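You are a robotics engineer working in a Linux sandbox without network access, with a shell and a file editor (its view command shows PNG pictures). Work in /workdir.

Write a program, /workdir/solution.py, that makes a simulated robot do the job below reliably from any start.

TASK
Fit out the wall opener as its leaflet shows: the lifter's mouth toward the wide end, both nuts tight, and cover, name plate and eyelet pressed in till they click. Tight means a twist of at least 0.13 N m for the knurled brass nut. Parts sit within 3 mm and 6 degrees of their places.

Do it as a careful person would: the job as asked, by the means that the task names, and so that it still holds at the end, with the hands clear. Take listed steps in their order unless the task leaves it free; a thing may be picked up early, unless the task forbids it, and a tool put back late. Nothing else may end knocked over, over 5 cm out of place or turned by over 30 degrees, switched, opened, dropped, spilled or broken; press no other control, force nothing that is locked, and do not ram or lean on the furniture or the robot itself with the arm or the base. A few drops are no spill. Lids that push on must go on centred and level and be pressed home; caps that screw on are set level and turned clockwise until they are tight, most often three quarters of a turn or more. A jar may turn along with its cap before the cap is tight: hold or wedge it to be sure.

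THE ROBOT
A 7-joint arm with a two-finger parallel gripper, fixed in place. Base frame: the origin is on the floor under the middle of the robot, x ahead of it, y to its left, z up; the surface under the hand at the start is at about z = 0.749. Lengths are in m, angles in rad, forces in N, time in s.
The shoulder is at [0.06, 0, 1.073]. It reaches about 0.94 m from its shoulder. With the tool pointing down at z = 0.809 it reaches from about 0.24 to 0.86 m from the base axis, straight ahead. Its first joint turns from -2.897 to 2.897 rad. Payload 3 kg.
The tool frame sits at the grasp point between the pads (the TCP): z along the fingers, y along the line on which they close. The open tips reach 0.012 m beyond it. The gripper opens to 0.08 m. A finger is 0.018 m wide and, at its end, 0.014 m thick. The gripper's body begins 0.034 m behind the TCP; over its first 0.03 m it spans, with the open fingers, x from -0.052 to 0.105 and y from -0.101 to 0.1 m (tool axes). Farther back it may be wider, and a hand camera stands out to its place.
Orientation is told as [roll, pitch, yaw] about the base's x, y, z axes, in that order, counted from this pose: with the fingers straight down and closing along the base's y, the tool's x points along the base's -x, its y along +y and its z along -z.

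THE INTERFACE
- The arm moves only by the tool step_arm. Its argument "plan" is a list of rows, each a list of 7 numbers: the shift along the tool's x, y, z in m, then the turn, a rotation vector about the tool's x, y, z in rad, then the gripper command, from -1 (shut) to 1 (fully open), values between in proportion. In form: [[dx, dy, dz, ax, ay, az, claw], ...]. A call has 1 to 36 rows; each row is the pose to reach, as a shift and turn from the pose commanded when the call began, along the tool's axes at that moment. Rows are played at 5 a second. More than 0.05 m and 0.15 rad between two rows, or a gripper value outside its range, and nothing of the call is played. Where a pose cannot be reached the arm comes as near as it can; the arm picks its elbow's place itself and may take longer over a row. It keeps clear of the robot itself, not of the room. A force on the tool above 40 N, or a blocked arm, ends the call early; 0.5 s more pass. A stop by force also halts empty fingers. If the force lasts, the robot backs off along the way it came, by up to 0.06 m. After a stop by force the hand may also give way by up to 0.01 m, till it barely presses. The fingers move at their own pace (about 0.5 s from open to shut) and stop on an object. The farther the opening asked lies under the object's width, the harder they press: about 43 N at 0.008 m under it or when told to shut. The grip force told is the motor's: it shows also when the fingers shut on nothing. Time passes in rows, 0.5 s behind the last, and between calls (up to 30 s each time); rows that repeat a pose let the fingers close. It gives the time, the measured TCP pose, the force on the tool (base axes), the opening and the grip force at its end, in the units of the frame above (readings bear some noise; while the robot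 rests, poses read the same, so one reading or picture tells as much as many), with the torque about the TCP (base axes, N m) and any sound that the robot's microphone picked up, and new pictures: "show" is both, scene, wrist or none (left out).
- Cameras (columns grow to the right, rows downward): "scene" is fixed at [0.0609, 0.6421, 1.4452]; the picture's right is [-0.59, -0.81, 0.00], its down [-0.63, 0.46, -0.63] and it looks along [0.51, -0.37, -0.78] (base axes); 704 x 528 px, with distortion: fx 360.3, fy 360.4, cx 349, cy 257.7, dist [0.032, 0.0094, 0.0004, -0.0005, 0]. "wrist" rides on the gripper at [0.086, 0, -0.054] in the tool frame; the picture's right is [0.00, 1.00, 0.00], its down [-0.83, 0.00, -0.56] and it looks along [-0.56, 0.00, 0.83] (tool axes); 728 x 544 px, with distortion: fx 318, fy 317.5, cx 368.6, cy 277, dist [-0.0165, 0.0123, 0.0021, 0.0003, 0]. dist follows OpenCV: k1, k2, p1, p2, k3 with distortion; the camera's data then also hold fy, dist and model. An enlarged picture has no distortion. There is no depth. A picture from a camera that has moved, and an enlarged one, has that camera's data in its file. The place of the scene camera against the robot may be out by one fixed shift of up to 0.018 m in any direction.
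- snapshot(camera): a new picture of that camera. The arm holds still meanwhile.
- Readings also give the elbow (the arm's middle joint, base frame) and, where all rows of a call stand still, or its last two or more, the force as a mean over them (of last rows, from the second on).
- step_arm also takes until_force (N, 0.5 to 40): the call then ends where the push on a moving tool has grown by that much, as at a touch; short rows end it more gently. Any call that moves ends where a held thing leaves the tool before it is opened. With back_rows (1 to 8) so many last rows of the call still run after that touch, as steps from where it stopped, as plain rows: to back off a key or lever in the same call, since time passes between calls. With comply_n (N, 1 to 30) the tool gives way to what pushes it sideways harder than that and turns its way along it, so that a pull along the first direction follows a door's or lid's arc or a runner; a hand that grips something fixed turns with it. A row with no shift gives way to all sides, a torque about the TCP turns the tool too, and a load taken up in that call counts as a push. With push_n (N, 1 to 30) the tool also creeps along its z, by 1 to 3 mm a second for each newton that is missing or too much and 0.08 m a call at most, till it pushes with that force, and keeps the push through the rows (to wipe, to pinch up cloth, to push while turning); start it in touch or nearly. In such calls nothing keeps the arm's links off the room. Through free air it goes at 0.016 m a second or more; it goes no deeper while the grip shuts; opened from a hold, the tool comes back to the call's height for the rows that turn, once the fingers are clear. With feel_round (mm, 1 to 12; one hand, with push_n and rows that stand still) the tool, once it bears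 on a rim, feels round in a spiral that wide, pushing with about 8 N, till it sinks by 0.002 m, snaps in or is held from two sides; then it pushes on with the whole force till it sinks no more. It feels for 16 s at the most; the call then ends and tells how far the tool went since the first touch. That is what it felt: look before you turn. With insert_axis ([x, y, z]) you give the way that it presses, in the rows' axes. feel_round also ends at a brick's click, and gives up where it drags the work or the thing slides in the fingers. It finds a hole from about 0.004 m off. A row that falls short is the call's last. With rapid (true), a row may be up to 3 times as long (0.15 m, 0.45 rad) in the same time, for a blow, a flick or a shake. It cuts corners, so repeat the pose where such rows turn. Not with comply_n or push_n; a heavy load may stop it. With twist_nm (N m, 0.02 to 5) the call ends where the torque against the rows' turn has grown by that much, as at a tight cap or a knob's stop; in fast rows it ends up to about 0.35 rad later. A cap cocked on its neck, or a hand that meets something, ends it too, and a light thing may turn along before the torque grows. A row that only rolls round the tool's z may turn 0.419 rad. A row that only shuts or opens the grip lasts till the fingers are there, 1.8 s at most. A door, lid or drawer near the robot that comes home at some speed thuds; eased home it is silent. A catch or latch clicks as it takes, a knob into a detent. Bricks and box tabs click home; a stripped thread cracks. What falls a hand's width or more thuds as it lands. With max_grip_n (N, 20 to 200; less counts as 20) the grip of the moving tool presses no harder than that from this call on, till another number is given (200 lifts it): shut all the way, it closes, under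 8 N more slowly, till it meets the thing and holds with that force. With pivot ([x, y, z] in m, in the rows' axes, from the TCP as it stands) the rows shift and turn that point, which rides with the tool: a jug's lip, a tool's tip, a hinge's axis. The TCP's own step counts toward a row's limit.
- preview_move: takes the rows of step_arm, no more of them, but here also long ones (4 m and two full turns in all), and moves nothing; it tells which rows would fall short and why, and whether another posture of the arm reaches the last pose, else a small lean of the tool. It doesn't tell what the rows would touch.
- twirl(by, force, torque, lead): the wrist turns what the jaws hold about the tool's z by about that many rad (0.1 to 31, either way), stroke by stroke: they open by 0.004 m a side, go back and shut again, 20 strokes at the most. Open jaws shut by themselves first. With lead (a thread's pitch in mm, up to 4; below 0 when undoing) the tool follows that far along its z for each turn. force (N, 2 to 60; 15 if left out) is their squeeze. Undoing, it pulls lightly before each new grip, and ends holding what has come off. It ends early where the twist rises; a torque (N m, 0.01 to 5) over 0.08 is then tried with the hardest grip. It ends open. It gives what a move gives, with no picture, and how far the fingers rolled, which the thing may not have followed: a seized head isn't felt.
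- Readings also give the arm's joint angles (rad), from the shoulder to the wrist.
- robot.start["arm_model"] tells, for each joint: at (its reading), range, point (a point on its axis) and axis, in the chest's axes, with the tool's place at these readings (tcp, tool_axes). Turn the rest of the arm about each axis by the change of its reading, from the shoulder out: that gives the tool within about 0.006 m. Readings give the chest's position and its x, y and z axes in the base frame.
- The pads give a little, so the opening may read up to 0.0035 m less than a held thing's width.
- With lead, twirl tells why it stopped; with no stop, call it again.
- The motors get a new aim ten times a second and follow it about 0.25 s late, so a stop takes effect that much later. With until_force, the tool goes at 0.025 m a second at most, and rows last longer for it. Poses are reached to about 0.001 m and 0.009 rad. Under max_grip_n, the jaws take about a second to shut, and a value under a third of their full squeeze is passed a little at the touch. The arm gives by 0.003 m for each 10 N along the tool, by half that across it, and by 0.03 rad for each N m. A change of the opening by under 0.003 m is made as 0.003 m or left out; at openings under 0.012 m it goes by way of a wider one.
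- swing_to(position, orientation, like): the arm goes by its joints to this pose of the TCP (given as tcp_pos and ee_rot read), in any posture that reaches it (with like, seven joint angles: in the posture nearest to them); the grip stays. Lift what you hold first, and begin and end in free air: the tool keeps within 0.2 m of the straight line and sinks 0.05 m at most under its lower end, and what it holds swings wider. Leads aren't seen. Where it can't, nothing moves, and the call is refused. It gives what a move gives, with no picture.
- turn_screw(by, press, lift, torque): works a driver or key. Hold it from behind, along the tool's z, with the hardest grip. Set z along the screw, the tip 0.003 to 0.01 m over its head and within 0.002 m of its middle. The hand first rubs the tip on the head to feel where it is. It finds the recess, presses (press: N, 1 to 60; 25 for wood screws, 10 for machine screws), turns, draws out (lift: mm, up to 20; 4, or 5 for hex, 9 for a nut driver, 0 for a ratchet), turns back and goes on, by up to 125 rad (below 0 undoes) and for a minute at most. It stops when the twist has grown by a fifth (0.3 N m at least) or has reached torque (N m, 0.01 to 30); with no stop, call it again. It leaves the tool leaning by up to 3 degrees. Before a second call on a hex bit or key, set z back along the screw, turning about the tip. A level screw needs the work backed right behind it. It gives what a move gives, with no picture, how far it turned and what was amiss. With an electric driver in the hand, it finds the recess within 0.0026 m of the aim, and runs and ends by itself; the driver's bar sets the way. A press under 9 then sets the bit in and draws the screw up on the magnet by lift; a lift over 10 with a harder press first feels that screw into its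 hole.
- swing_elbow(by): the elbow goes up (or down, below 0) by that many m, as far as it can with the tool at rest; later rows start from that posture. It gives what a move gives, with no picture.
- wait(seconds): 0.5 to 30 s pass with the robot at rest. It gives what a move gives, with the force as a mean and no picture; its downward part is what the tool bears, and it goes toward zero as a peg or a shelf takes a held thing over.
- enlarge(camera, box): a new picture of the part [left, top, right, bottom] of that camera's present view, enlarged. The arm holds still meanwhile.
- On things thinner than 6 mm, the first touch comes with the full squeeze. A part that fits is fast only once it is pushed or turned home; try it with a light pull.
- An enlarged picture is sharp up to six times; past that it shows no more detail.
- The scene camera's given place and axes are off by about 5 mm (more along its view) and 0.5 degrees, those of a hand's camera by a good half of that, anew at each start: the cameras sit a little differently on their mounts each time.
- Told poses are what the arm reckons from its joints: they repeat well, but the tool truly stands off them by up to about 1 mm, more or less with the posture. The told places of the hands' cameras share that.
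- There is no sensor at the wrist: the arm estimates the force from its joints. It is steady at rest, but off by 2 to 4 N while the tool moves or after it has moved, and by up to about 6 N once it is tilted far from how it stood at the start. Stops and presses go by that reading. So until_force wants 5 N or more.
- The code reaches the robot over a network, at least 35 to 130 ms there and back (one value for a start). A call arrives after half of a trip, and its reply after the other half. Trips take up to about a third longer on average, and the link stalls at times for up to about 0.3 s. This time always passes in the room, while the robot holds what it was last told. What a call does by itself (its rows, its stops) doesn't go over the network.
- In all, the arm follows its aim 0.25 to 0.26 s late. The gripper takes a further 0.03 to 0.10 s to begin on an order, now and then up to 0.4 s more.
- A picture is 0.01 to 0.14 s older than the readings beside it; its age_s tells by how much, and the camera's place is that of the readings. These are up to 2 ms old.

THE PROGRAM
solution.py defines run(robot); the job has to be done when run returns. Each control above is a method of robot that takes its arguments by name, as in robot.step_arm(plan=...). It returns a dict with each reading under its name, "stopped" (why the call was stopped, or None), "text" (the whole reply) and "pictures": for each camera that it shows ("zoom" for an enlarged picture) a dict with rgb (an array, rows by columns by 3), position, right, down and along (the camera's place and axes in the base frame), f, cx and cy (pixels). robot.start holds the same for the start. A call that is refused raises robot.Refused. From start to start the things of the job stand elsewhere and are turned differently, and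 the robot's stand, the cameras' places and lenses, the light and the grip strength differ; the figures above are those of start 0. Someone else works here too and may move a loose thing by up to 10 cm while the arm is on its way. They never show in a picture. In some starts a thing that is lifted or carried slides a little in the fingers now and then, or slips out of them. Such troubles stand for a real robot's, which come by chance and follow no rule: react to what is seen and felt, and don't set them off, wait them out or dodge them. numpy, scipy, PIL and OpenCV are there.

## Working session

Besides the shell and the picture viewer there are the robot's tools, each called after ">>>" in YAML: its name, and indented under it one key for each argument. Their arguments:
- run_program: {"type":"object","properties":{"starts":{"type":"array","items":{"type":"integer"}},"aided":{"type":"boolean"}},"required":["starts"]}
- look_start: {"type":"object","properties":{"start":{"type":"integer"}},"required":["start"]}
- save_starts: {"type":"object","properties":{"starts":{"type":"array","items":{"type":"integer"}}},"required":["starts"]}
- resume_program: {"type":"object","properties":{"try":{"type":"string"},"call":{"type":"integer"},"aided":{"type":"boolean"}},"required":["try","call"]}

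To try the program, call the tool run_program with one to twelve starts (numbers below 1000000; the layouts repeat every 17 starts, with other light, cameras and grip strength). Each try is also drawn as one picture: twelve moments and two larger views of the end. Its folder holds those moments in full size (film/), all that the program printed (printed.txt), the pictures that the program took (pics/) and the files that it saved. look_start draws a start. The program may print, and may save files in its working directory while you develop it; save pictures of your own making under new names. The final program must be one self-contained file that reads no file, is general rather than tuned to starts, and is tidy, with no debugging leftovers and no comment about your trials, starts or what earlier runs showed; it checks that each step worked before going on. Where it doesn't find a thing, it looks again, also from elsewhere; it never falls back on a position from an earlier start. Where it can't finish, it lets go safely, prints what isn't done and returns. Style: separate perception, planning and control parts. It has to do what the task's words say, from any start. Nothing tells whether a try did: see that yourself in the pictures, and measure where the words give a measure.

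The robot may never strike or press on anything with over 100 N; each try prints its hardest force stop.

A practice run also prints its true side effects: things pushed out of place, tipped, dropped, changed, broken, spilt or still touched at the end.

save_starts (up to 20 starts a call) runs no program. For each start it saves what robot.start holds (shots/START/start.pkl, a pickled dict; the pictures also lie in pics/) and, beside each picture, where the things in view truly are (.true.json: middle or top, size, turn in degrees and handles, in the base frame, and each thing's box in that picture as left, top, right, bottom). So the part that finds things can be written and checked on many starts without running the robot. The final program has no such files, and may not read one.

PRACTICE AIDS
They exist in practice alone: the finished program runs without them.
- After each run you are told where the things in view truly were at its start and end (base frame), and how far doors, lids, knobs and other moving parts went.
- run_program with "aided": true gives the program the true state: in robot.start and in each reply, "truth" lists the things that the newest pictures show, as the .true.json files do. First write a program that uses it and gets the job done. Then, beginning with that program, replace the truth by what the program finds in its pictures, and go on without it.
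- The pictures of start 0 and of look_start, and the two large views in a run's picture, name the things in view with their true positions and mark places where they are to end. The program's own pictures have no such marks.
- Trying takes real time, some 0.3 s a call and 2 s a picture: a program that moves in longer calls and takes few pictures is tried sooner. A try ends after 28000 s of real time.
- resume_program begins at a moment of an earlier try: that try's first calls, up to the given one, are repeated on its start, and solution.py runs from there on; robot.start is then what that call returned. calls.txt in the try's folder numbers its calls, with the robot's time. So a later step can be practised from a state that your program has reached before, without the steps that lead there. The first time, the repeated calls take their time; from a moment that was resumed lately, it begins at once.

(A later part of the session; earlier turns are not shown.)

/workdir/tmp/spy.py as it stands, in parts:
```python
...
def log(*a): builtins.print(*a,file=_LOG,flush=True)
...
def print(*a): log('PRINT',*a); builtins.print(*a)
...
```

```bash
cd /workdir && python - <<'E'
import re
L=open('runs/066_start331/log.txt').read().splitlines()
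for l in L:
    m=re.search(r"F \[([^\]]*)\]",l)
    if m:
        f=[float(x) for x in m.group(1).split()]
        if sum(x*x for x in f)**.5>18: print(l[:260])
    elif not l.startswith('   #') and not l.startswith('test'): print(l[:200])
E
```

```text
guess [(0.88, [0.635, 0.562, 0.77], -92)]
mount [1.4 0.9 3.7] 0.93
plaque [0.63   0.5596 0.7694] -90.03 [-0.14 -0.02  0.13] 0.87
seen [('cover', [0.409, 0.39, 0.741], 0.91), ('lifter', [0.466, 0.544, 0.741], 0.77), ('eyelet', [0.433, 0.681, 0.741], 0.74), ('nut', [0.479, 0.723, 0.741], 0.71), ('magnet', [0.46, 0.448, 0.741], 0.
seen [('lifter', [0.466, 0.543, 0.741], 0.82), ('nut', [0.479, 0.722, 0.741], 0.81), ('cover', [0.409, 0.389, 0.741], 0.78), ('eyelet', [0.433, 0.68, 0.741], 0.7), ('nut', [0.388, 0.461, 0.741], 0.66)
seen [('lifter', [0.466, 0.545, 0.741], 0.76), ('eyelet', [0.434, 0.681, 0.741], 0.76), ('nut', [0.479, 0.724, 0.741], 0.68), ('magnet', [0.459, 0.448, 0.741], 0.57), ('cover', [0.534, 0.884, 0.741], 
seen [('cover', [0.409, 0.389, 0.741], 0.9), ('lifter', [0.466, 0.544, 0.741], 0.81), ('nut', [0.479, 0.724, 0.741], 0.8), ('magnet', [0.459, 0.447, 0.741], 0.76), ('eyelet', [0.434, 0.68, 0.741], 0.7
confirm [('magnet', [0.4597, 0.4476, 0.7406], 0, 0, 0.76, 1.0)]
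PLAN magnet True Grip(width=0.025, tips=0.0025, yaw=0.0, x=0.0, y=0.0, cost=0.0, play=0.011, leans=(-0.2792526803190927, 0.7853981633974483)) 0.0 lean 0
confirm [('magnet', [0.4595, 0.4476, 0.7406], 0, 0, 0.85, 1.0)]
held firm [-0.4 -0.  -0.1  0.  -0.  -0. ] 0.92
held slid [ 0.2 -0.  -0.5 -0.  -9.2 -0. ] 0.91
follow [-0.9   0.1  -0.28  0.    0.    0.46] 0.71
depth -2.2 0
felt False -2.2 0
follow [ 0.03 -0.19 -0.17  0.    0.    0.01] 0.83
seated [ 0.1  0.1 -0.1 -9.  24.3 -0. ] 0.69 0.79 1.0
seen [('nut', [0.479, 0.725, 0.74], 0.78), ('lifter', [0.466, 0.544, 0.74], 0.75), ('cover', [0.408, 0.39, 0.74], 0.69), ('nut', [0.387, 0.461, 0.74], 0.62), ('name plate', [0.496, 0.383, 0.74], 0.52)
confirm [('cover', [0.4085, 0.3899, 0.7402], 0, 0, 0.94, 1.0)]
PLAN cover True Grip(width=0.039799999999999995, tips=0.0075, yaw=0.0, x=0.0, y=0.0, cost=0.0, play=0.011, leans=(-0.2792526803190927, 0.7853981633974483)) 0.0 lean 0
confirm [('cover', [0.4087, 0.3892, 0.7402], 0, 0, 0.92, 1.0)]
held firm [ 0.5 -0.  -0.2  0.  -0.   0. ] 1.0
held slid [ 0.5 -0.  -0.1  0.  10.4 -0. ] 0.97
follow [ 0.86  0.75  0.2   0.    0.   -2.62] 0.63
depth -5.3 1
follow [-0.25  0.17  0.1   0.    0.    0.63] 0.7
seated [-0.1 -0.2 -0.1 -0.1  4.2 -0. ] 0.91 0.95 1.0
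seen [('lifter', [0.466, 0.544, 0.74], 0.77), ('eyelet', [0.434, 0.681, 0.74], 0.72), ('nut', [0.388, 0.462, 0.74], 0.68), ('nut', [0.605, 0.448, 0.769], 0.4), ('name plate', [0.501, 0.386, 0.74], 0.3
confirm [('name plate', [0.4964, 0.3818, 0.7405], -145, 0, 0.74, 1.0)]
PLAN name plate True Grip(width=0.026000000000000002, tips=0.0075, yaw=-1.5707963267948966, x=0.0, y=-0.009000000000000001, cost=1.0, play=0.011, leans=(-0.2792526803190927, 0.7853981633974483)) 5.6 l
confirm [('name plate', [0.4958, 0.3812, 0.7405], -145, 0, 0.71, 1.0)]
held firm [-0.2 -0.   0.1 -0.  -0.   2.3] 0.84
held slid [-0.2 -0.   0.3  0.  -0.3  2.7] 0.82
follow [-0.38 -0.4   0.05  0.    0.    2.41] 0.86
depth -4.0 0
pressed 18 787.8 0
pressed 32 785.6 1
follow [-0.32  0.74 -0.01  0.    0.    1.43] 0.83
seated [  0.2   0.7   2.2 -42.8  -2.1  -0.8] 0.77 0.81 1.0
seen [('eyelet', [0.433, 0.681, 0.741], 0.86), ('nut', [0.387, 0.462, 0.741], 0.75), ('lifter', [0.465, 0.544, 0.741], 0.74), ('nut', [0.479, 0.724, 0.741], 0.57)]
confirm [('eyelet', [0.4334, 0.6804, 0.7405], 0, 0, 0.99, 0.58), ('nut', [0.4352, 0.6806, 0.7405], 0, 0, 0.29, 0.54)]
PLAN eyelet True Grip(width=0.024, tips=0.0095, yaw=0.0, x=0.0, y=0.0, cost=0.0, play=0.011, leans=(-0.2792526803190927, 0.7853981633974483)) 6.2 lean 36
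confirm [('eyelet', [0.4329, 0.6811, 0.7405], 0, 0, 0.93, 1.0), ('nut', [0.4343, 0.6802, 0.7405], 0, 0, 0.34, 1.0)]
held firm [ 0.3 -0.  -0.   0.   0.  -0. ] 1.0
held slid [ 0.000e+00 -1.000e-01 -5.200e+00 -0.000e+00 -2.627e+02  0.000e+00] 0.69
follow [ 0.41 -0.72 -0.06  0.    0.    1.95] 0.86
depth -6.5 0
pressed 18 787.3 0
pressed 32 784.4 1
follow [ 1.21 -0.11  0.04  0.    0.   -3.1 ] 0.74
seated [ -0.1   0.1  -0.1  -6.1 -14.4   0. ] 0.81 0.97 1.0
seen [('lifter', [0.465, 0.544, 0.74], 0.8), ('nut', [0.478, 0.723, 0.74], 0.68), ('nut', [0.387, 0.461, 0.74], 0.55)]
confirm [('lifter', [0.4654, 0.5434, 0.7405], -92, 0, 0.73, 1.0)]
PLAN lifter True Grip(width=0.04, tips=0.0075, yaw=3.141592653589793, x=0.002, y=0.0, cost=0.0, play=0.011, leans=(-0.2792526803190927, 0.7853981633974483)) 3.4 lean -15
confirm [('lifter', [0.4652, 0.5446, 0.7405], -93, 0, 0.66, 1.0)]
held firm [ 0.8 -0.   0.   0.  -0.   2.5] 0.86
held slid [  0.8  -0.1   0.1   0.  -23.4   1.9] 0.88
follow [-1.46 -0.11 -0.29  0.    0.   -5.13] 0.7
depth 0.6 0
follow [-0.09  0.01 -0.08  0.    0.    1.36] 0.7
seated [-0.3 -0.3  0.2 -2.3  5.  -1.5] 0.7 0.65 0.65
seen [('nut', [0.387, 0.461, 0.74], 0.74), ('nut', [0.478, 0.724, 0.74], 0.66)]
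confirm [('eyelet', [0.3894, 0.4624, 0.7401], 0, 0, 0.32, 1.0), ('nut', [0.3871, 0.4606, 0.7401], 0, 0, 0.89, 1.0)]
PLAN first nut True Grip(width=0.0206, tips=0.0025, yaw=0.0, x=0.0, y=0.0, cost=0.0, play=0.011, leans=(-0.2792526803190927, 0.7853981633974483)) 2.3 lean -8
confirm [('eyelet', [0.3866, 0.4595, 0.7401], 0, 0, 0.32, 1.0), ('nut', [0.3874, 0.4619, 0.7401], 0, 0, 0.87, 1.0)]
PRINT Setback: the nut slipped out of the fingers.
follow [-0.19 -0.03  0.04  0.    0.   -1.57] 0.81
seated [  0.1   0.4   5.7 -31.   11.8  -0. ] 0.1 0.16 0.35
seen [('nut', [0.479, 0.723, 0.74], 0.77), ('nut', [0.484, 0.437, 0.74], 0.65)]
   trial eyelet -41 0.37 [0.4836 0.4353 0.7424] [0.21 0.   0.98] -50
   trial eyelet -40 0.37 [0.4828 0.4352 0.7431] [ 0.28 -0.04  0.96] -1
   trial eyelet -21 0.39 [0.484  0.4367 0.7442] [-0.12 -0.2   0.97] -104
   trial eyelet -19 0.39 [0.4859 0.4366 0.7439] [-0.38 -0.2   0.9 ] -141
   trial eyelet -37 0.38 [0.4855 0.4381 0.7509] [-0.93  0.08  0.35] 176
   trial eyelet -18 0.4 [0.4818 0.4358 0.7458] [ 0.44 -0.01  0.9 ] 0
   trial eyelet -31 0.37 [0.4834 0.4375 0.7427] [ 0.36 -0.31  0.88] -52
   trial eyelet -19 0.39 [0.4819 0.4361 0.7449] [ 0.52 -0.09  0.85] -23
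   trial eyelet -44 0.35 [0.4844 0.4375 0.7454] [-0.17 -0.41  0.89] -111
   trial eyelet -23 0.38 [0.4825 0.4374 0.7501] [ 1.    0.02 -0.03] 1
   trial eyelet -45 0.35 [0.484  0.4371 0.7552] [-0.89  0.04 -0.46] 178
   trial eyelet -25 0.35 [0.4821 0.4374 0.7456] [ 0.59 -0.29  0.76] -34
   trial nut 191 0.79 [0.4837 0.4368 0.7531] [-0.04  1.    0.  ] 93
   trial nut 193 0.75 [0.4838 0.4368 0.7531] [-0.05  1.    0.  ] 93
   trial nut 0 0.49 [0.4847 0.4371 0.7489] [-0.49  0.    0.87] 169
   trial nut 10 0.49 [0.4839 0.4361 0.7523] [ 0.02 -1.   -0.08] -89
   trial nut 37 0.54 [0.4837 0.4356 0.7535] [ 0.04 -1.   -0.08] -87
   trial nut 8 0.49 [0.4836 0.4365 0.75  ] [-0.18 -0.11  0.98] 1
   trial nut -13 0.44 [0.4848 0.4363 0.7479] [ 0.43 -0.04  0.9 ] -1
   trial nut 9 0.49 [0.4836 0.4356 0.7479] [ 0.19 -0.04  0.98] 0
   trial nut -10 0.45 [0.4836 0.4366 0.7484] [-0.29  0.03  0.96] 156
   trial nut 14 0.49 [0.4849 0.4358 0.75  ] [ 0.01 -1.   -0.08] -89
   trial nut 6 0.48 [0.4843 0.4362 0.7497] [-0.19 -0.13  0.97] -154
   trial nut 2 0.47 [0.4828 0.4366 0.7494] [ 0.15 -0.18  0.97] -51
confirm [('eyelet', [0.4783, 0.4359, 0.7386], 0, 26, 0.4, 1.0), ('nut', [0.4842, 0.4283, 0.753], 93, 90, 0.75, 1.0)]
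PLAN right first nut Grip(width=0.0206, tips=0.0025, yaw=0.0, x=0.0, y=0.0, cost=0.0, play=0.011, leans=(-0.2792526803190927, 0.7853981633974483)) 17.6 lean -21 50 tilt 90 18
PRINT Setback: the nut slipped out of the fingers.
plaque [0.6304 0.5592 0.7689] -90.25 [ 0.04 -0.05  0.02] 0.81
seen [('nut', [0.478, 0.725, 0.74], 0.74), ('nut', [0.465, 0.431, 0.74], 0.38)]
seen [('nut', [0.479, 0.724, 0.74], 0.74), ('nut', [0.465, 0.429, 0.74], 0.55)]
seen [('nut', [0.465, 0.43, 0.74], 0.49)]
follow [-0.98  0.07  0.06  0.    0.   -0.54] 0.81
seated [  0.   -0.2  -0.1  17.2 -12.   -0. ] 0.05 0.11 0.39
seen [('nut', [0.478, 0.724, 0.74], 0.71), ('nut', [0.466, 0.43, 0.74], 0.54)]
   trial eyelet -23 0.44 [0.4798 0.726  0.7452] [-0.35 -0.32  0.88] -160
   trial eyelet -30 0.42 [0.48   0.7278 0.7428] [-0.26 -0.46  0.85] -134
   trial eyelet -24 0.43 [0.4791 0.7271 0.7443] [-0.17 -0.44  0.88] -111
   trial eyelet -24 0.43 [0.4781 0.7265 0.7455] [-0.03 -0.49  0.87] -85
   trial eyelet -23 0.43 [0.4797 0.7267 0.7455] [-0.18 -0.48  0.86] -103
   trial eyelet -25 0.43 [0.4793 0.7251 0.747 ] [-0.45 -0.37  0.82] -140
   trial eyelet -30 0.41 [0.4809 0.7268 0.7446] [-0.31 -0.44  0.84] -122
   trial eyelet -28 0.42 [0.4786 0.7266 0.745 ] [-0.   -0.45  0.89] -62
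   trial eyelet -26 0.42 [0.4785 0.7268 0.7438] [-0.11 -0.44  0.89] -103
   trial eyelet -28 0.41 [0.4774 0.7262 0.7469] [ 0.04 -0.47  0.88] -81
   trial eyelet -48 0.37 [0.4777 0.7266 0.7445] [ 0.18 -0.37  0.91] -33
   trial eyelet -29 0.39 [0.4781 0.7279 0.7437] [ 0.08 -0.47  0.88] -65
   trial nut 112 0.86 [0.4786 0.7243 0.7491] [0. 0. 1.] 0
   trial nut 96 0.77 [0.4779 0.7234 0.7508] [0.01 0.   1.  ] 51
   trial nut 92 0.76 [0.478  0.7233 0.7511] [0.01 0.   1.  ] 103
   trial nut 107 0.77 [0.4783 0.7243 0.7496] [0. 0. 1.] -51
   trial nut 107 0.77 [0.4782 0.7233 0.7515] [0. 0. 1.] 154
   trial nut 107 0.77 [0.4783 0.7241 0.7496] [0.01 0.   1.  ] 0
   trial nut 49 0.61 [0.4777 0.7236 0.751 ] [-0.05  0.   -1.  ] 0
   trial nut 112 0.77 [0.4784 0.7244 0.7498] [-0.  0.  1.] -103
   trial nut 99 0.75 [0.4785 0.7243 0.7495] [-0.  0.  1.] -154
   trial nut 46 0.57 [0.4778 0.7236 0.7507] [-0.05  0.02 -1.  ] 103
   trial nut 51 0.58 [0.4779 0.7236 0.7508] [-0.05  0.01 -1.  ] 154
   trial nut 46 0.56 [0.4779 0.7235 0.751 ] [-0.05  0.01 -1.  ] -155
confirm [('eyelet', [0.4826, 0.7286, 0.7382], -160, 29, 0.44, 1.0), ('nut', [0.4784, 0.7244, 0.7413], -103, 0, 0.77, 1.0)]
PLAN first nut True Grip(width=0.0206, tips=0.0025, yaw=0.0, x=0.0, y=0.0, cost=0.0, play=0.011, leans=(-0.2792526803190927, 0.7853981633974483)) 5.7 lean -15
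confirm [('eyelet', [0.4763, 0.7243, 0.7401], 0, 0, 0.27, 1.0), ('nut', [0.4786, 0.7251, 0.7401], 0, 0, 0.81, 1.0)]
PLAN first nut True Grip(width=0.0206, tips=0.0025, yaw=0.0, x=0.0, y=0.0, cost=0.0, play=0.011, leans=(-0.2792526803190927, 0.7853981633974483)) 5.8 lean -15
confirm [('eyelet', [0.4792, 0.7222, 0.7401], 0, 0, 0.26, 1.0), ('nut', [0.4787, 0.7246, 0.7401], 0, 0, 0.87, 1.0)]
PRINT Setback: the nut slipped out of the fingers.
follow [-0.39 -0.07  0.06  0.    0.   -0.83] 0.78
seated [ -0.   -0.    9.5   1.8 -10.5   0. ] 0.1 0.21 0.28
seen [('nut', [0.466, 0.431, 0.74], 0.52), ('nut', [0.451, 0.732, 0.74], 0.48)]
   trial eyelet -39 0.37 [0.4504 0.731  0.745 ] [0.01 0.04 1.  ] 0
   trial eyelet -43 0.36 [0.4509 0.7331 0.7434] [ 0.04 -0.24  0.97] -102
   trial eyelet -36 0.37 [0.4519 0.7325 0.744 ] [-0.09 -0.24  0.97] -111
   trial eyelet -38 0.37 [0.4521 0.734  0.7451] [-0.2  -0.73  0.66] -103
   trial eyelet -44 0.35 [0.452  0.7337 0.7459] [-0.31 -0.66  0.69] -118
   trial eyelet -29 0.38 [0.4492 0.7313 0.7446] [-0.05  0.23  0.97] 152
   trial eyelet -31 0.37 [0.4509 0.7318 0.7447] [ 0.07 -0.03  1.  ] -51
   trial eyelet -48 0.35 [0.4523 0.7334 0.7477] [-0.36 -0.75  0.55] -115
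   trial eyelet -45 0.35 [0.4502 0.7316 0.7455] [ 0.13 -0.02  0.99] 0
   trial eyelet -40 0.35 [0.4501 0.7328 0.7453] [ 0.18 -0.31  0.93] -56
   trial eyelet -50 0.33 [0.4491 0.7322 0.7453] [ 0.33 -0.18  0.93] -28
   trial eyelet -47 0.33 [0.4488 0.7313 0.7446] [0.4  0.05 0.92] 1
   trial nut 149 0.77 [0.4495 0.7311 0.7521] [-0.98  0.17 -0.  ] 170
   trial nut 2 0.5 [0.4499 0.7304 0.7484] [-0.11 -0.24  0.96] -104
   trial nut -17 0.45 [0.4514 0.7315 0.7487] [ 0.1  -0.12  0.99] -51
   trial nut 27 0.52 [0.4506 0.7312 0.7508] [ 0.98 -0.18 -0.1 ] -10
   trial nut 161 0.72 [0.4494 0.7307 0.7523] [-0.98  0.18 -0.  ] 170
   trial nut 8 0.5 [0.4506 0.7297 0.7507] [0.13 0.19 0.97] 52
   trial nut 6 0.49 [0.45   0.731  0.7494] [-0.1  -0.38  0.92] -110
   trial nut -7 0.46 [0.4506 0.7309 0.7492] [0.07 0.38 0.92] 82
   trial nut -9 0.45 [0.4511 0.7318 0.7504] [ 0.08 -0.59  0.8 ] -81
   trial nut -9 0.45 [0.4501 0.7303 0.7495] [0.01 0.04 1.  ] 0
   trial nut -18 0.42 [0.45   0.7309 0.748 ] [-0.16 -0.62  0.77] -102
   trial nut -2 0.46 [0.4508 0.7311 0.7502] [0.18 0.37 0.91] 57
confirm [('eyelet', [0.4496, 0.7294, 0.7368], 152, 14, 0.38, 1.0), ('nut', [0.4578, 0.7292, 0.7523], 170, 90, 0.72, 1.0)]
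PLAN right first nut Grip(width=0.0206, tips=0.0025, yaw=0.0, x=0.0, y=0.0, cost=0.0, play=0.011, leans=(-0.2792526803190927, 0.7853981633974483)) 19.0 lean -21 50 tilt 90 18
PRINT Setback: the nut slipped out of the fingers.
follow [ 0.51 -0.19 -0.03  0.    0.    0.88] 0.82
seated [  0.1   0.4   6.  -23.6  16.6   0. ] 0.12 0.19 0.36
seen [('nut', [0.444, 0.692, 0.74], 0.72)]
   trial eyelet -20 0.44 [0.4443 0.6952 0.7447] [-0.17 -0.42  0.89] -133
   trial eyelet -20 0.43 [0.4441 0.6958 0.7437] [-0.12 -0.45  0.88] -88
   trial eyelet -48 0.38 [0.4424 0.6962 0.7428] [ 0.24 -0.41  0.88] -56
   trial eyelet -25 0.42 [0.4453 0.6954 0.744 ] [-0.24 -0.44  0.86] -113
   trial eyelet -29 0.41 [0.4437 0.6933 0.7442] [-0.24 -0.17  0.96] -154
   trial eyelet -21 0.43 [0.445  0.6961 0.744 ] [-0.18 -0.48  0.86] -103
   trial eyelet -25 0.42 [0.4426 0.6973 0.7429] [ 0.12 -0.55  0.82] -79
   trial eyelet -28 0.41 [0.4432 0.6928 0.7449] [ 0.19 -0.12  0.97] -51
   trial eyelet -31 0.4 [0.444  0.6934 0.7449] [ 0.2  -0.09  0.98] -1
   trial eyelet -46 0.38 [0.4426 0.6946 0.744 ] [ 0.27 -0.21  0.94] -29
   trial eyelet -35 0.39 [0.4421 0.6963 0.7434] [ 0.17 -0.45  0.87] -62
   trial eyelet -53 0.34 [0.441  0.6962 0.7419] [ 0.34 -0.44  0.83] -44
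   trial nut 128 0.9 [0.4438 0.6925 0.7507] [ 0.01 -0.    1.  ] 0
   trial nut 116 0.81 [0.4437 0.6923 0.7503] [ 0.01 -0.    1.  ] 51
   trial nut 108 0.79 [0.4436 0.6924 0.7505] [ 0.01 -0.    1.  ] 0
   trial nut 119 0.8 [0.4438 0.6924 0.75  ] [ 0.01 -0.    1.  ] 103
   trial nut 60 0.64 [0.4436 0.6928 0.7496] [-0.05  0.01 -1.  ] 0
   trial nut 110 0.78 [0.4441 0.6922 0.7507] [ 0.01 -0.    1.  ] 154
   trial nut 107 0.77 [0.444  0.6927 0.75  ] [ 0. -0.  1.] -154
   trial nut 104 0.76 [0.4436 0.6925 0.7506] [ 0.01 -0.    1.  ] -51
   trial nut 108 0.76 [0.4437 0.6926 0.7507] [ 0.01 -0.    1.  ] -103
   trial nut 47 0.58 [0.4433 0.6926 0.7505] [-0.04  0.02 -1.  ] 52
   trial nut 44 0.58 [0.4438 0.693  0.7489] [-0.06  0.01 -1.  ] 154
   trial nut 54 0.58 [0.4437 0.6931 0.7489] [-0.05  0.02 -1.  ] 103
confirm [('eyelet', [0.4457, 0.6986, 0.7376], -133, 27, 0.44, 1.0), ('nut', [0.4437, 0.6925, 0.7422], 0, 0, 0.9, 1.0)]
PLAN first nut True Grip(width=0.0206, tips=0.0025, yaw=0.0, x=0.0, y=0.0, cost=0.0, play=0.011, leans=(-0.2792526803190927, 0.7853981633974483)) 2.8 lean -8
confirm [('eyelet', [0.4434, 0.6895, 0.7402], 0, 0, 0.28, 1.0), ('nut', [0.4435, 0.6936, 0.7402], 0, 0, 0.89, 1.0)]
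held firm [-0.5 -0.2  0.1  0.  -0.   0. ] 0.81
held slid [-9.100e+00 -1.000e-01  5.400e+00 -0.000e+00 -1.012e+02  0.000e+00] 0.62
follow [-0.25 -0.35  0.1   0.    0.   -2.58] 0.75
depth 12.0 0
felt True 12.0 0
follow [-0.03  1.2   0.12  0.    0.    4.46] 1.0
seated [ 0.5 -0.1  6.7 12.2  2.2  0. ] 0.79 0.88 1.0
follow [ 0.49 -0.49 -0.07  0.    0.   -0.51] 0.93
seated [ 0.4  0.3  6.8 -9.1  4.3 -0. ] 0.77 0.89 1.0
follow [-0.06  0.61 -0.    0.    0.    2.37] 0.99
seated [ 0.2 -0.   0.7  3.5 10.7 -0. ] 0.75 0.79 1.0
seen [('nut', [0.463, 0.432, 0.74], 0.53)]
   trial eyelet -27 0.37 [0.465  0.4302 0.7464] [-0.06 -0.02  1.  ] -154
   trial eyelet -27 0.37 [0.4652 0.4282 0.7486] [0.44 0.54 0.72] 56
   trial eyelet -17 0.38 [0.4649 0.4285 0.7476] [0.44 0.6  0.67] 52
   trial eyelet -29 0.37 [0.4649 0.4322 0.7507] [ 0.55  0.81 -0.2 ] 56
   trial eyelet -17 0.38 [0.4661 0.4314 0.7492] [-0.52 -0.85 -0.04] -122
   trial eyelet -18 0.37 [0.4655 0.4284 0.7479] [-0.58 -0.78  0.24] -127
   trial eyelet -50 0.32 [0.466  0.4313 0.7484] [-0.17 -0.48  0.86] -111
   trial eyelet -39 0.35 [0.4651 0.4286 0.7496] [0.57 0.72 0.39] 52
   trial eyelet -34 0.34 [0.4645 0.4298 0.7464] [ 0.12 -0.05  0.99] -51
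   trial eyelet -33 0.35 [0.4627 0.4306 0.744 ] [ 0.37 -0.25  0.9 ] -29
   trial eyelet -16 0.37 [0.4654 0.4282 0.7455] [0.61 0.69 0.39] 47
   trial eyelet 4 0.39 [0.4649 0.4278 0.7472] [0.64 0.77 0.09] 50
   trial nut 159 0.82 [0.4652 0.4299 0.7514] [ 0.81 -0.59  0.  ] -36
   trial nut 168 0.73 [0.4651 0.4299 0.7517] [ 0.81 -0.59  0.  ] -36
   trial nut 15 0.52 [0.4638 0.4302 0.7504] [0.07 0.18 0.98] 52
   trial nut 32 0.53 [0.4646 0.4303 0.7499] [-0.78  0.61 -0.1 ] 142
   trial nut 9 0.5 [0.4641 0.4302 0.7495] [-0.12  0.26  0.96] 104
   trial nut 31 0.52 [0.4647 0.4304 0.7504] [-0.8   0.59 -0.12] 144
   trial nut 8 0.49 [0.464  0.4299 0.7496] [-0.05  0.04  1.  ] 0
   trial nut 10 0.49 [0.4647 0.4311 0.7494] [0.24 0.32 0.92] 55
   trial nut -2 0.46 [0.4649 0.4303 0.7488] [0.34 0.2  0.92] 28
   trial nut -8 0.44 [0.4634 0.4286 0.7499] [-0.15 -0.1   0.98] -154
   trial nut -7 0.44 [0.4647 0.4292 0.7498] [-0.16 -0.18  0.97] -104
   trial nut 20 0.49 [0.4643 0.4302 0.7486] [-0.03  0.4   0.92] 85
confirm [('eyelet', [0.4598, 0.4217, 0.7464], 50, 85, 0.39, 1.0), ('nut', [0.4583, 0.4349, 0.7517], -36, 90, 0.73, 1.0)]
PLAN right second nut Grip(width=0.0206, tips=0.0025, yaw=0.0, x=0.0, y=0.0, cost=0.0, play=0.011, leans=(-0.2792526803190927, 0.7853981633974483)) 21.6 lean -22 50 tilt 90 18
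seen [('nut', [0.494, 0.412, 0.74], 0.74)]
   trial eyelet -53 0.36 [0.4932 0.4118 0.7428] [0.13 0.11 0.99] 51
   trial eyelet -48 0.37 [0.4932 0.4117 0.7445] [-0.15  0.17  0.97] 104
   trial eyelet -30 0.4 [0.4932 0.4121 0.7454] [-0.25  0.04  0.97] 155
   trial eyelet -46 0.37 [0.4931 0.4131 0.7448] [-0.11  0.01  0.99] 0
   trial eyelet -47 0.37 [0.4902 0.4123 0.7429] [ 0.51 -0.01  0.86] 0
   trial eyelet -40 0.38 [0.4936 0.4137 0.7453] [ 0.01 -0.32  0.95] -108
   trial eyelet -29 0.4 [0.4919 0.4119 0.7451] [0.37 0.08 0.92] 1
   trial eyelet -26 0.4 [0.493  0.4123 0.7455] [-0.12 -0.18  0.98] -104
   trial eyelet -50 0.36 [0.4924 0.4104 0.7433] [0.31 0.24 0.92] 29
   trial eyelet -102 0.33 [0.4936 0.4123 0.7472] [-0.39 -0.22 -0.89] -163
   trial eyelet -34 0.38 [0.4914 0.4135 0.7436] [ 0.41 -0.26  0.87] -29
   trial eyelet -36 0.37 [0.4932 0.4149 0.744 ] [ 0.22 -0.38  0.9 ] -56
   trial nut 112 0.85 [0.4937 0.4122 0.75  ] [ 0.01 -0.    1.  ] 0
   trial nut 111 0.79 [0.4934 0.4121 0.75  ] [ 0.01 -0.    1.  ] 0
   trial nut 111 0.78 [0.4935 0.4123 0.7498] [ 0.01 -0.    1.  ] -51
   trial nut 108 0.77 [0.4935 0.412  0.75  ] [-0. -0.  1.] 103
   trial nut 110 0.77 [0.4937 0.4121 0.7494] [ 0.   -0.01  1.  ] 154
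   trial nut 113 0.77 [0.4938 0.4123 0.7494] [ 0. -0.  1.] -154
   trial nut 115 0.78 [0.4936 0.4124 0.7497] [ 0.01 -0.    1.  ] -103
   trial nut 27 0.57 [0.4936 0.4122 0.7493] [ 0.02 -0.02 -1.  ] 0
   trial nut 102 0.75 [0.4934 0.412  0.7499] [-0.  0.  1.] 51
   trial nut 13 0.52 [0.4936 0.4123 0.7505] [-0.03  0.04 -1.  ] 154
   trial nut 33 0.55 [0.4936 0.4122 0.7482] [ 0.03  0.01 -1.  ] 0
   trial nut 27 0.53 [0.4937 0.4122 0.748 ] [ 0.02 -0.   -1.  ] 103
confirm [('eyelet', [0.4939, 0.4138, 0.7377], -104, 13, 0.4, 1.0), ('nut', [0.4935, 0.4125, 0.7412], -103, 1, 0.78, 1.0)]
PLAN second nut True Grip(width=0.0206, tips=0.0025, yaw=0.0, x=0.0, y=0.0, cost=0.0, play=0.011, leans=(-0.2792526803190927, 0.7853981633974483)) 7.4 lean 22
confirm [('eyelet', [0.4911, 0.4126, 0.7403], 0, 0, 0.33, 1.0), ('nut', [0.4937, 0.4125, 0.7403], 0, 0, 0.83, 1.0)]
PLAN second nut True Grip(width=0.0206, tips=0.0025, yaw=0.0, x=0.0, y=0.0, cost=0.0, play=0.011, leans=(-0.2792526803190927, 0.7853981633974483)) 7.4 lean 22
confirm [('eyelet', [0.491, 0.4127, 0.7403], 0, 0, 0.32, 1.0), ('nut', [0.4935, 0.4127, 0.7403], 0, 0, 0.84, 1.0)]
held firm [-0.2 -0.1  0.   0.  -0.   0. ] 0.74
held slid [ 2.100e+00 -1.000e-01 -1.600e+00  0.000e+00  1.319e+02  0.000e+00] 0.88
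follow [ 0.56 -0.47 -0.1   0.    0.   -0.98] 0.85
PRINT Setback: the nut has slid too far in the fingers.
follow [-0.52  0.52  0.15  0.    0.    2.2 ] 0.91
seated [  0.    0.   -0.8 -11.6 -13.2   0. ] 0.01 0.0 0.69
seen [('nut', [0.498, 0.65, 0.74], 0.62)]
   trial eyelet -42 0.4 [0.4987 0.6518 0.744 ] [-0.26 -0.14  0.96] -165
   trial eyelet -12 0.46 [0.4997 0.6532 0.7438] [-0.29 -0.4   0.87] -114
   trial eyelet -26 0.43 [0.4988 0.6535 0.7438] [-0.26 -0.37  0.89] -136
   trial eyelet -11 0.45 [0.4992 0.6534 0.7435] [-0.2  -0.42  0.88] -89
   trial eyelet -36 0.41 [0.4984 0.6531 0.7436] [-0.22 -0.35  0.91] -151
   trial eyelet -30 0.41 [0.4979 0.6546 0.7449] [-0.09 -0.58  0.81] -100
   trial eyelet -24 0.42 [0.4986 0.6534 0.7435] [-0.22 -0.44  0.87] -105
   trial eyelet -31 0.41 [0.4984 0.6529 0.7432] [-0.17 -0.36  0.92] 2
   trial eyelet -43 0.39 [0.4973 0.6541 0.7427] [ 0.1  -0.45  0.89] -60
   trial eyelet -46 0.38 [0.4977 0.6513 0.7454] [ 0.2  -0.08  0.98] -50
   trial eyelet -16 0.43 [0.4979 0.6551 0.7432] [-0.01 -0.55  0.83] -84
   trial eyelet -51 0.36 [0.4965 0.6539 0.7427] [ 0.29 -0.36  0.89] -32
   trial nut 110 0.86 [0.4982 0.6513 0.7476] [0.01 0.   1.  ] 0
   trial nut 112 0.79 [0.4978 0.6502 0.7501] [0.01 0.   1.  ] 103
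   trial nut 111 0.79 [0.4979 0.6503 0.7503] [ 0.01 -0.    1.  ] 154
   trial nut 106 0.78 [0.4975 0.6508 0.7499] [ 0.01 -0.    1.  ] -51
   trial nut 113 0.79 [0.4979 0.6508 0.7485] [0.01 0.   1.  ] 51
   trial nut 112 0.78 [0.498  0.6504 0.7503] [ 0.01 -0.    1.  ] -154
   trial nut 108 0.77 [0.4979 0.6513 0.7475] [0.01 0.   1.  ] 0
   trial nut 109 0.77 [0.4977 0.6507 0.7501] [ 0.01 -0.    1.  ] -103
   trial nut 48 0.61 [0.4976 0.6508 0.7496] [-0.05  0.01 -1.  ] 0
   trial nut 51 0.59 [0.4973 0.6505 0.7502] [-0.05  0.01 -1.  ] 52
   trial nut 54 0.59 [0.4974 0.6505 0.7502] [-0.05  0.01 -1.  ] 103
   trial nut 53 0.58 [0.4975 0.6506 0.75  ] [-0.05  0.   -1.  ] 154
confirm [('eyelet', [0.5008, 0.6568, 0.7365], -89, 28, 0.45, 1.0), ('nut', [0.4978, 0.6508, 0.74], 51, 1, 0.79, 1.0)]
PLAN second nut True Grip(width=0.0206, tips=0.0025, yaw=0.0, x=0.0, y=0.0, cost=0.0, play=0.011, leans=(-0.2792526803190927, 0.7853981633974483)) 6.9 lean 29
confirm [('eyelet', [0.5, 0.6508, 0.7404], 0, 0, 0.35, 1.0), ('nut', [0.4977, 0.6511, 0.7404], 0, 0, 0.84, 1.0)]
PLAN second nut True Grip(width=0.0206, tips=0.0025, yaw=0.0, x=0.0, y=0.0, cost=0.0, play=0.011, leans=(-0.2792526803190927, 0.7853981633974483)) 6.9 lean 29
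confirm [('eyelet', [0.4994, 0.6503, 0.7404], 0, 0, 0.37, 1.0), ('nut', [0.4975, 0.6508, 0.7404], 0, 0, 0.79, 1.0)]
held firm [ 0.4 -0.1  0.  -0.   0.   0. ] 0.92
held slid [-7.800e+00  1.000e-01  6.800e+00 -0.000e+00 -4.079e+02  0.000e+00] 0.68
follow [ 0.31 -0.26 -0.04  0.    0.   -1.22] 0.7
depth 12.3 0
felt True 12.5 0
follow [ 1.15 -1.24 -0.07  0.    0.   -2.03] 0.74
seated [ -0.4  -0.2   5.4   5.6 -11.8   0. ] 0.69 0.72 1.0
follow [-0.84  0.65 -0.04  0.    0.    6.19] 0.94
seated [0.3 0.1 6.6 3.4 0.1 0. ] 0.68 0.87 1.0
follow [-0.09 -0.1   0.08  0.    0.   -4.34] 0.85
seated [ 0.3 -0.2  0.7 14.   3.8  0. ] 0.64 0.87 1.0
PRINT The wall opener is fitted out.
cpu 224 MB 302
```

```bash
cd /workdir && grep -v "trial" runs/066_start331/log.txt | grep -n -B7 "slipped out" | cut -c1-330
```

```text
192-   #128 step_ 2 {'max_grip_n': 200} 263.3 [0.3867, 0.4604, 0.7956] [  0.2  -8.  114. ] F [-0.6  0.4 -0.3] Tz -0.04 0.0316 0.1   
193-   #129 enlarge wrist [265, 231, 470, 384] pic 38
194-confirm [('eyelet', [0.3866, 0.4595, 0.7401], 0, 0, 0.32, 1.0), ('nut', [0.3874, 0.4619, 0.7401], 0, 0, 0.87, 1.0)]
195-   #130 step_ 3  264.8 [0.3872, 0.4614, 0.7761] [  0.2  -8.  114. ] F [-1.6 -1.6  0.1] Tz -0.13 0.0316 0.2   
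196-   #131 step_ 12 {'until_force': 9} 267.7 [0.3871, 0.4614, 0.756] [  0.2  -8.  114. ] F [-0.6  0.9  0.1] Tz -0.03 0.0316 0.1 [ 0.9  0.6  0.1  2.2  0.3  0.3 -1.3]  
197-   #132 step_ 2 {'max_grip_n': 200} 268.9 [0.3871, 0.4614, 0.7558] [  0.2  -8.  114. ] F [-0.8  0.8  0. ] Tz -0.02 0.0198 38.1   
198-   #133 step_ 19  272.6 [0.488, 0.5026, 0.8101] [ 1.000e-01 -7.800e+00  1.146e+02] F [-0.9  0.7  0.1] Tz -0.05 0.0 26.5 [ 0.8  0.7  0.   1.8  0.2  0.6 -1.3] stopped in row 10: the held thing left the tool; the commanded pose is now the measured on 
199:PRINT Setback: the nut slipped out of the fingers.
--
223-   #152 swing 0  314.9 [0.4817, 0.4341, 0.94] [ 13.  -21.4 -92.3] F [-1.9  0.7  2.2] Tz -0.01 0.0797 0.1 [ 0.8  0.4  0.1  1.8 -0.5  1.1 -3.5]  
224-   #153 step_ 5  316.5 [0.4812, 0.4341, 0.8021] [ 13.1 -21.4 -92.4] F [-2.2  0.9  0.9] Tz -0.01 0.0797 0.0   
225-   #154 step_ 2 {'max_grip_n': 200} 317.8 [0.4816, 0.4335, 0.8025] [ 12.8 -21.5 -92.2] F [-1.8  1.2  0.6] Tz -0.09 0.0319 0.0   
226-   #155 step_ 3  319.0 [0.4816, 0.4346, 0.7869] [ 12.8 -21.5 -92.2] F [-1.8  1.2  1.8] Tz -0.05 0.0319 0.1   
227-   #156 step_ 13 {'until_force': 9} 322.2 [0.4823, 0.4343, 0.7628] [ 12.8 -21.5 -92.2] F [-0.9  1.8  2.2] Tz -0.01 0.0319 0.1 [ 0.8  0.7  0.   1.8 -0.6  0.9 -3.4]  
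228-   #157 step_ 2 {'max_grip_n': 200} 323.3 [0.4823, 0.4342, 0.7627] [ 12.8 -21.5 -92.2] F [-0.9  1.8  2.2] Tz -0.01 0.0192 38.0   
229-   #158 step_ 36  331.0 [0.4395, 0.4476, 0.7736] [  3.4  32.8 125.2] F [-0.4  1.2  2.4] Tz -0.16 0.0 29.6 [ 1.5  0.8 -0.5  1.8 -0.1  0.9 -1. ] stopped in row 30: the held thing left the tool; the commanded pose is now the measured on 
230:PRINT Setback: the nut slipped out of the fingers.
--
286-   #203 step_ 2 {'max_grip_n': 200} 416.8 [0.479, 0.7247, 0.7967] [  0.  -14.9  59.8] F [ 0.2  1.6 -0.9] Tz -0.17 0.0319 0.1   
287-   #204 enlarge wrist [266, 218, 476, 375] pic 61
288-confirm [('eyelet', [0.4792, 0.7222, 0.7401], 0, 0, 0.26, 1.0), ('nut', [0.4787, 0.7246, 0.7401], 0, 0, 0.87, 1.0)]
289-   #205 step_ 3  418.2 [0.4784, 0.7246, 0.7772] [  0.  -15.   60.3] F [0.6 1.3 0.1] Tz -0.08 0.0319 0.0   
290-   #206 step_ 12 {'until_force': 9} 421.2 [0.4786, 0.7247, 0.757] [  0.  -15.   60.3] F [-1.  -0.7 -0.5] Tz -0.11 0.0319 0.2 [ 1.   1.4  0.1  0.8 -0.1  0.8  0. ]  
291-   #207 step_ 2 {'max_grip_n': 200} 422.4 [0.4786, 0.7247, 0.757] [  0.  -15.   60.3] F [-1.2 -0.6 -0.5] Tz -0.12 0.0201 38.2   
292-   #208 step_ 18  425.1 [0.4781, 0.7251, 0.8214] [  0.  -14.9  60.3] F [ 0.  -0.5 -0.5] Tz -0.12 0.0 29.5 [ 1.   1.2  0.1  0.9 -0.1  0.8  0. ] stopped in row 6: the held thing left the tool; the commanded pose is now the measured one 
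293:PRINT Setback: the nut slipped out of the fingers.
--
317-   #227 swing 0  459.4 [0.4513, 0.7286, 0.9402] [ 12.6 -21.4 -14.8] F [0.1 0.3 0.2] Tz -0.09 0.08 0.0 [ 1.1  0.9 -0.   1.1 -0.4  0.9  1.6]  
318-   #228 step_ 5  461.0 [0.4519, 0.7285, 0.8025] [ 13.1 -21.4 -15. ] F [ 0.1  0.2 -0.1] Tz -0.14 0.08 0.0   
319-   #229 step_ 2 {'max_grip_n': 200} 462.3 [0.4519, 0.7285, 0.8024] [ 13.1 -21.4 -15. ] F [ 0.2  0.2 -0.1] Tz -0.13 0.0313 0.0   
320-   #230 step_ 3  463.5 [0.4511, 0.728, 0.7855] [ 13.1 -21.4 -15. ] F [0.8 0.1 0.2] Tz -0.13 0.0313 0.0   
321-   #231 step_ 13 {'until_force': 9} 466.7 [0.4514, 0.7286, 0.7614] [ 13.1 -21.4 -15. ] F [-0.7  0.1  1.5] Tz -0.04 0.0313 0.1 [ 1.1  1.3 -0.1  0.9 -0.4  0.7  1.7]  
322-   #232 step_ 2 {'max_grip_n': 200} 467.9 [0.4514, 0.7286, 0.7613] [ 13.1 -21.4 -15. ] F [-0.5  0.1  1. ] Tz -0.04 0.0195 37.7   
323-   #233 step_ 20  472.2 [0.4378, 0.6868, 0.7722] [  3.1  34.8 -34.7] F [ 1.  -1.3 -0.2] Tz -0.12 0.0 27.5 [0.7 1.3 0.5 1.  0.2 0.9 1.4] stopped in row 14: the held thing left the tool; the commanded pose is now the measured on 
324:PRINT Setback: the nut slipped out of the fingers.
```

```bash
cd /workdir && for d in runs/05[6-9]_* runs/065_*; do echo "$d: $(grep -c Setback $d/printed.txt) $(grep Setback $d/printed.txt | sed 's/Setback: //' | tr '\n' ' ' | cut -c1-230)"; done; grep -n "NUT\b" src/b_models.py | head
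```

```text
runs/056_start212: 0 
runs/056_start263: 1 the lifter is no longer where it was. 
runs/056_start290: 0 
runs/056_start301: 1 the name plate is no longer where it was. 
runs/056_start302: 4 the magnet slipped out of the fingers. the cover is no longer where it was. the lifter slipped out of the fingers. the nut slipped out of the fingers. 
runs/056_start303: 1 the cover slipped out of the fingers. 
runs/057_start304: 1 the fingers did not close on the eyelet. 
runs/057_start305: 2 the magnet slipped out of the fingers. the lifter slipped out of the fingers. 
runs/057_start306: 1 the cover slipped out of the fingers. 
runs/057_start307: 2 the fingers did not close on the nut. the nut slipped out of the fingers. 
runs/057_start308: 0 
runs/057_start309: 2 the name plate is no longer where it was. the lifter is not in its seat. 
runs/057_start310: 1 the name plate is no longer where it was. 
runs/057_start311: 1 the eyelet is no longer where it was. 
runs/058_start312: 0 
runs/058_start313: 1 the nut slipped out of the fingers. 
runs/058_start314: 4 the nut slipped out of the fingers. the nut slipped out of the fingers. the tumbled nut cannot be reached. the nut slipped out of the fingers. 
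runs/058_start315: 1 the eyelet is no longer where it was. 
runs/058_start316: 1 the magnet slipped out of the fingers. 
runs/058_start317: 1 the magnet is no longer where it was. 
runs/058_start318: 3 the magnet slipped out of the fingers. the eyelet is no longer where it was. the eyelet slipped out of the fingers. 
runs/058_start319: 0 
runs/059_start320: 2 the magnet is no longer where it was. the lifter slipped out of the fingers. 
runs/059_start321: 0 
runs/059_start322: 1 the eyelet is no longer where it was. 
runs/059_start323: 0 
runs/059_start324: 1 the magnet is no longer where it was. 
runs/059_start325: 5 the magnet is no longer where it was. the magnet slipped out of the fingers. the hand cannot get there. the hand cannot get there. the hand cannot get there. 
runs/059_start326: 0 
runs/059_start327: 4 the nut slipped out of the fingers. the nut slipped out of the fingers. the nut slipped out of the fingers. the nut slipped out of the fingers. 
runs/065_start328: 0 
runs/065_start329: 0 
runs/065_start330: 1 the cover is no longer where it was. 
runs/065_start331: 0 
runs/065_start332: 1 the magnet is no longer where it was. 
runs/065_start333: 1 the cover slipped out of the fingers. 
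runs/065_start334: 1 the magnet is no longer where it was. 
runs/065_start335: 0 
88:NUT = Kind("nut", Shape([turned((9.35, 0), (10.35, 3.2), (10.35, 15.4), (8.1, 16.7), (3, 17))],
90:KINDS = (MAGNET, COVER, PLATE, EYELET, LIFTER, NUT)
117:    ("first nut", NUT, STUD_XS[0], STUD_TOP, 5.7),
118:    ("second nut", NUT, STUD_XS[1], STUD_TOP, 5.7))]
```

```bash
cd /workdir && cat > solution.py <<'E'
def run(robot):
    print(robot.start["text"][:900])
E
grep -A3 -B3 "^pressed" runs/066_start331/log.txt | grep "until_force" | cut -c1-300
```

```text
   #73 step_ 12 {'until_force': 7} 147.4 [0.6215, 0.4529, 0.7879] [-1.000e-01  2.910e+01  1.797e+02] F [0.6 0.  3.5] Tz -0.14 0.0251 38.0 [ 0.6  0.8  0.   1.7 -1.   0.4 -1.6] stopped in row 11: the force on the tool changed by as much as was asked; the commanded po 
   #74 step_ 13 {'until_force': 18} 149.4 [0.6216, 0.4531, 0.7878] [-1.000e-01  2.910e+01  1.797e+02] F [0.1 0.9 3.6] Tz -0.24 0.0251 38.1 [ 0.6  0.8  0.   1.7 -1.   0.4 -1.6] stopped in row 7: the force on the tool changed by as much as was asked; the commanded pos 
   #75 step_ 24 {'until_force': 32} 154.1 [0.6217, 0.4531, 0.7856] [ -0.2  29.1 179.7] F [ 0.  -0.1  3.2] Tz -0.2 0.0251 37.9 [ 0.6  0.8  0.   1.7 -1.   0.4 -1.6] stopped in row 20: the force on the tool changed by as much as was asked; the commanded po {'heard': 'snap'}
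   #94 step_ 14 {'until_force': 7} 191.0 [0.6309, 0.6775, 0.7873] [   0.    36.5 -132.2] F [2.1 0.  1.2] Tz 0.04 0.0223 38.1 [ 0.7  1.5  0.4  0.7 -0.7  0.4 -2.8] stopped in row 14: the force on the tool changed by as much as was asked; the commanded po 
   #95 step_ 13 {'until_force': 18} 192.7 [0.6313, 0.678, 0.7873] [   0.    36.5 -132.2] F [ 1.1 -2.3  2.1] Tz 0.05 0.0223 38.5 [ 0.7  1.5  0.4  0.7 -0.7  0.4 -2.8] stopped in row 6: the force on the tool changed by as much as was asked; the commanded pos 
   #96 step_ 24 {'until_force': 32} 197.2 [0.6321, 0.6796, 0.7844] [-1.000e-01  3.690e+01 -1.317e+02] F [2.7 1.1 2.2] Tz 0.03 0.0214 38.1 [ 0.7  1.5  0.5  0.6 -0.7  0.5 -2.9] stopped in row 19: the force on the tool changed by as much as was asked; the commanded po {'heard': 'snap'}
```

>>> resume_program:
  try: "065_start331"
  call: 96

```text
start 331: the program ran to its end; ended at 177 s after 0 calls; force stops 1, the hardest at 40 N; side effects: wo plaque is still touched; wo eyelet is still touched; picture: runs/067_start331/film.png
truly, at the start (base frame, m): pot magnet middle [0.459, 0.448, 0.745], turned -115.0 degrees; hooded iron lifter middle [0.465, 0.544, 0.752], turned -92.0 degrees; walnut magnet cover middle [0.408, 0.389, 0.748], turned -162.0 degrees; green name plate middle [0.496, 0.381, 0.747], turned -145.0 degrees; brass hanging eyelet middle [0.433, 0.681, 0.748], turned 23.0 degrees; knurled brass nut middle [0.478, 0.725, 0.748], turned -24.0 degrees; knurled brass nut middle [0.387, 0.461, 0.748], turned 47.0 degrees; caddy end panel middle [0.485, 0.305, 0.808], turned 0.0 degrees; caddy cross divider middle [0.463, 0.26, 0.779], turned 0.0 degrees
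truly, at the end (base frame, m): hooded iron lifter middle [0.465, 0.544, 0.752], turned -92.0 degrees; walnut magnet cover middle [0.629, 0.508, 0.772], turned -168.0 degrees; green name plate middle [0.629, 0.452, 0.771], turned -90.0 degrees; brass hanging eyelet middle [0.631, 0.677, 0.769], turned 82.0 degrees; knurled brass nut middle [0.478, 0.725, 0.748], turned -24.0 degrees; opener plaque middle [0.63, 0.56, 0.766], turned -90.0 degrees; label feeder middle [0.681, 0.94, 0.777], turned -90.0 degrees; leaflet middle [0.881, 0.562, 0.873], turned -92.0 degrees; caddy cross divider middle [0.665, 0.305, 0.779], turned 0.0 degrees; caddy end panel middle [0.485, 0.305, 0.808], turned 0.0 degrees; caddy end panel middle [0.643, 0.26, 0.808], turned 0.0 degrees
truly, parts that move: brown carton right wall turns from 90 (shut) to 0 (open) degrees: 2 at the start, 2 to 2 on the way, 2 at the end
clock: 176.9
tcp_pos: [0.6314, 0.6775, 0.7842]
ee_rot: [-0.002, 0.644, -2.299]
contact_force: [-1.2, -3.2, 5.3]
ft_torque: [0.19, 0.18, 0.11]
finger_gap: 0.0223
grip_force: 38.3
joint angles: [0.681, 1.497, 0.457, 0.649, -0.731, 0.436, -2.838]
elbow: [0.2861, 0.2303, 1.0219]
joints allow a turn about the tool's z of: [5.411, -0.873]
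chest position: [-0.0003, -0.0001, 1.0729]
chest axes: [[1.0, 0.0, 0.0002], [0.0, 1.0, 0.0002], [-0.0002, -0.0002, 1.0]]
heard: snap
stops so far: 1, the hardest at 40 N
stopped in row 20: the force on the tool passed its limit at 40 N (the readings are from after the stop); the commanded pose is now the measured one
```

>>> resume_program:
  try: "065_start331"
  call: 168

```text
start 331: the program ran to its end; ended at 327 s after 0 calls; force stops 1, the hardest at 40 N; side effects: wo nut0 is still touched; picture: runs/068_start331/film.png
truly, at the start (base frame, m): pot magnet middle [0.459, 0.448, 0.745], turned -115.0 degrees; hooded iron lifter middle [0.465, 0.544, 0.752], turned -92.0 degrees; walnut magnet cover middle [0.408, 0.389, 0.748], turned -162.0 degrees; green name plate middle [0.496, 0.381, 0.747], turned -145.0 degrees; brass hanging eyelet middle [0.433, 0.681, 0.748], turned 23.0 degrees; knurled brass nut middle [0.478, 0.725, 0.748], turned -24.0 degrees; knurled brass nut middle [0.387, 0.461, 0.748], turned 47.0 degrees; caddy end panel middle [0.485, 0.305, 0.808], turned 0.0 degrees; caddy cross divider middle [0.463, 0.26, 0.779], turned 0.0 degrees
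truly, at the end (base frame, m): hooded iron lifter middle [0.631, 0.596, 0.781], turned -90.0 degrees; walnut magnet cover middle [0.631, 0.509, 0.772], turned -168.0 degrees; green name plate middle [0.631, 0.453, 0.771], turned -89.0 degrees; brass hanging eyelet middle [0.631, 0.678, 0.769], turned 82.0 degrees; knurled brass nut middle [0.631, 0.561, 0.788], turned -11.0 degrees; knurled brass nut middle [0.387, 0.461, 0.748], turned 47.0 degrees; opener plaque middle [0.631, 0.561, 0.766], turned -90.0 degrees; leaflet middle [0.881, 0.562, 0.873], turned -92.0 degrees; caddy cross divider middle [0.665, 0.305, 0.779], turned 0.0 degrees; caddy end panel middle [0.485, 0.305, 0.808], turned 0.0 degrees; caddy end panel middle [0.643, 0.26, 0.808], turned 0.0 degrees; pine slat middle [0.55, 0.215, 0.758], turned -90.0 degrees; cherry pocket opener middle [0.535, 0.925, 0.749], turned -87.0 degrees; blue fixings pack middle [0.435, 0.88, 0.755], turned -95.0 degrees; label feeder middle [0.681, 0.94, 0.777], turned -90.0 degrees; pine slat middle [0.55, 0.178, 0.758], turned -90.0 degrees
clock: 326.6
tcp_pos: [0.6306, 0.561, 0.8015]
ee_rot: [0.0, -0.141, 2.028]
contact_force: [-1.7, -1.1, -0.1]
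mean force: [-1.63, -0.78, -0.12]
ft_torque: [0.07, -0.09, -0.17]
finger_gap: 0.0198
grip_force: 37.7
joint angles: [0.707, 1.213, 0.091, 0.836, 0.059, 1.054, -1.319]
elbow: [0.3019, 0.2161, 1.1059]
joints allow a turn about the tool's z of: [3.491, -2.443]
chest position: [-0.0001, 0.0001, 1.0729]
chest axes: [[1.0, 0.0, 0.0], [0.0, 1.0, 0.0], [0.0, 0.0, 1.0]]
stops so far: 1, the hardest at 40 N
```

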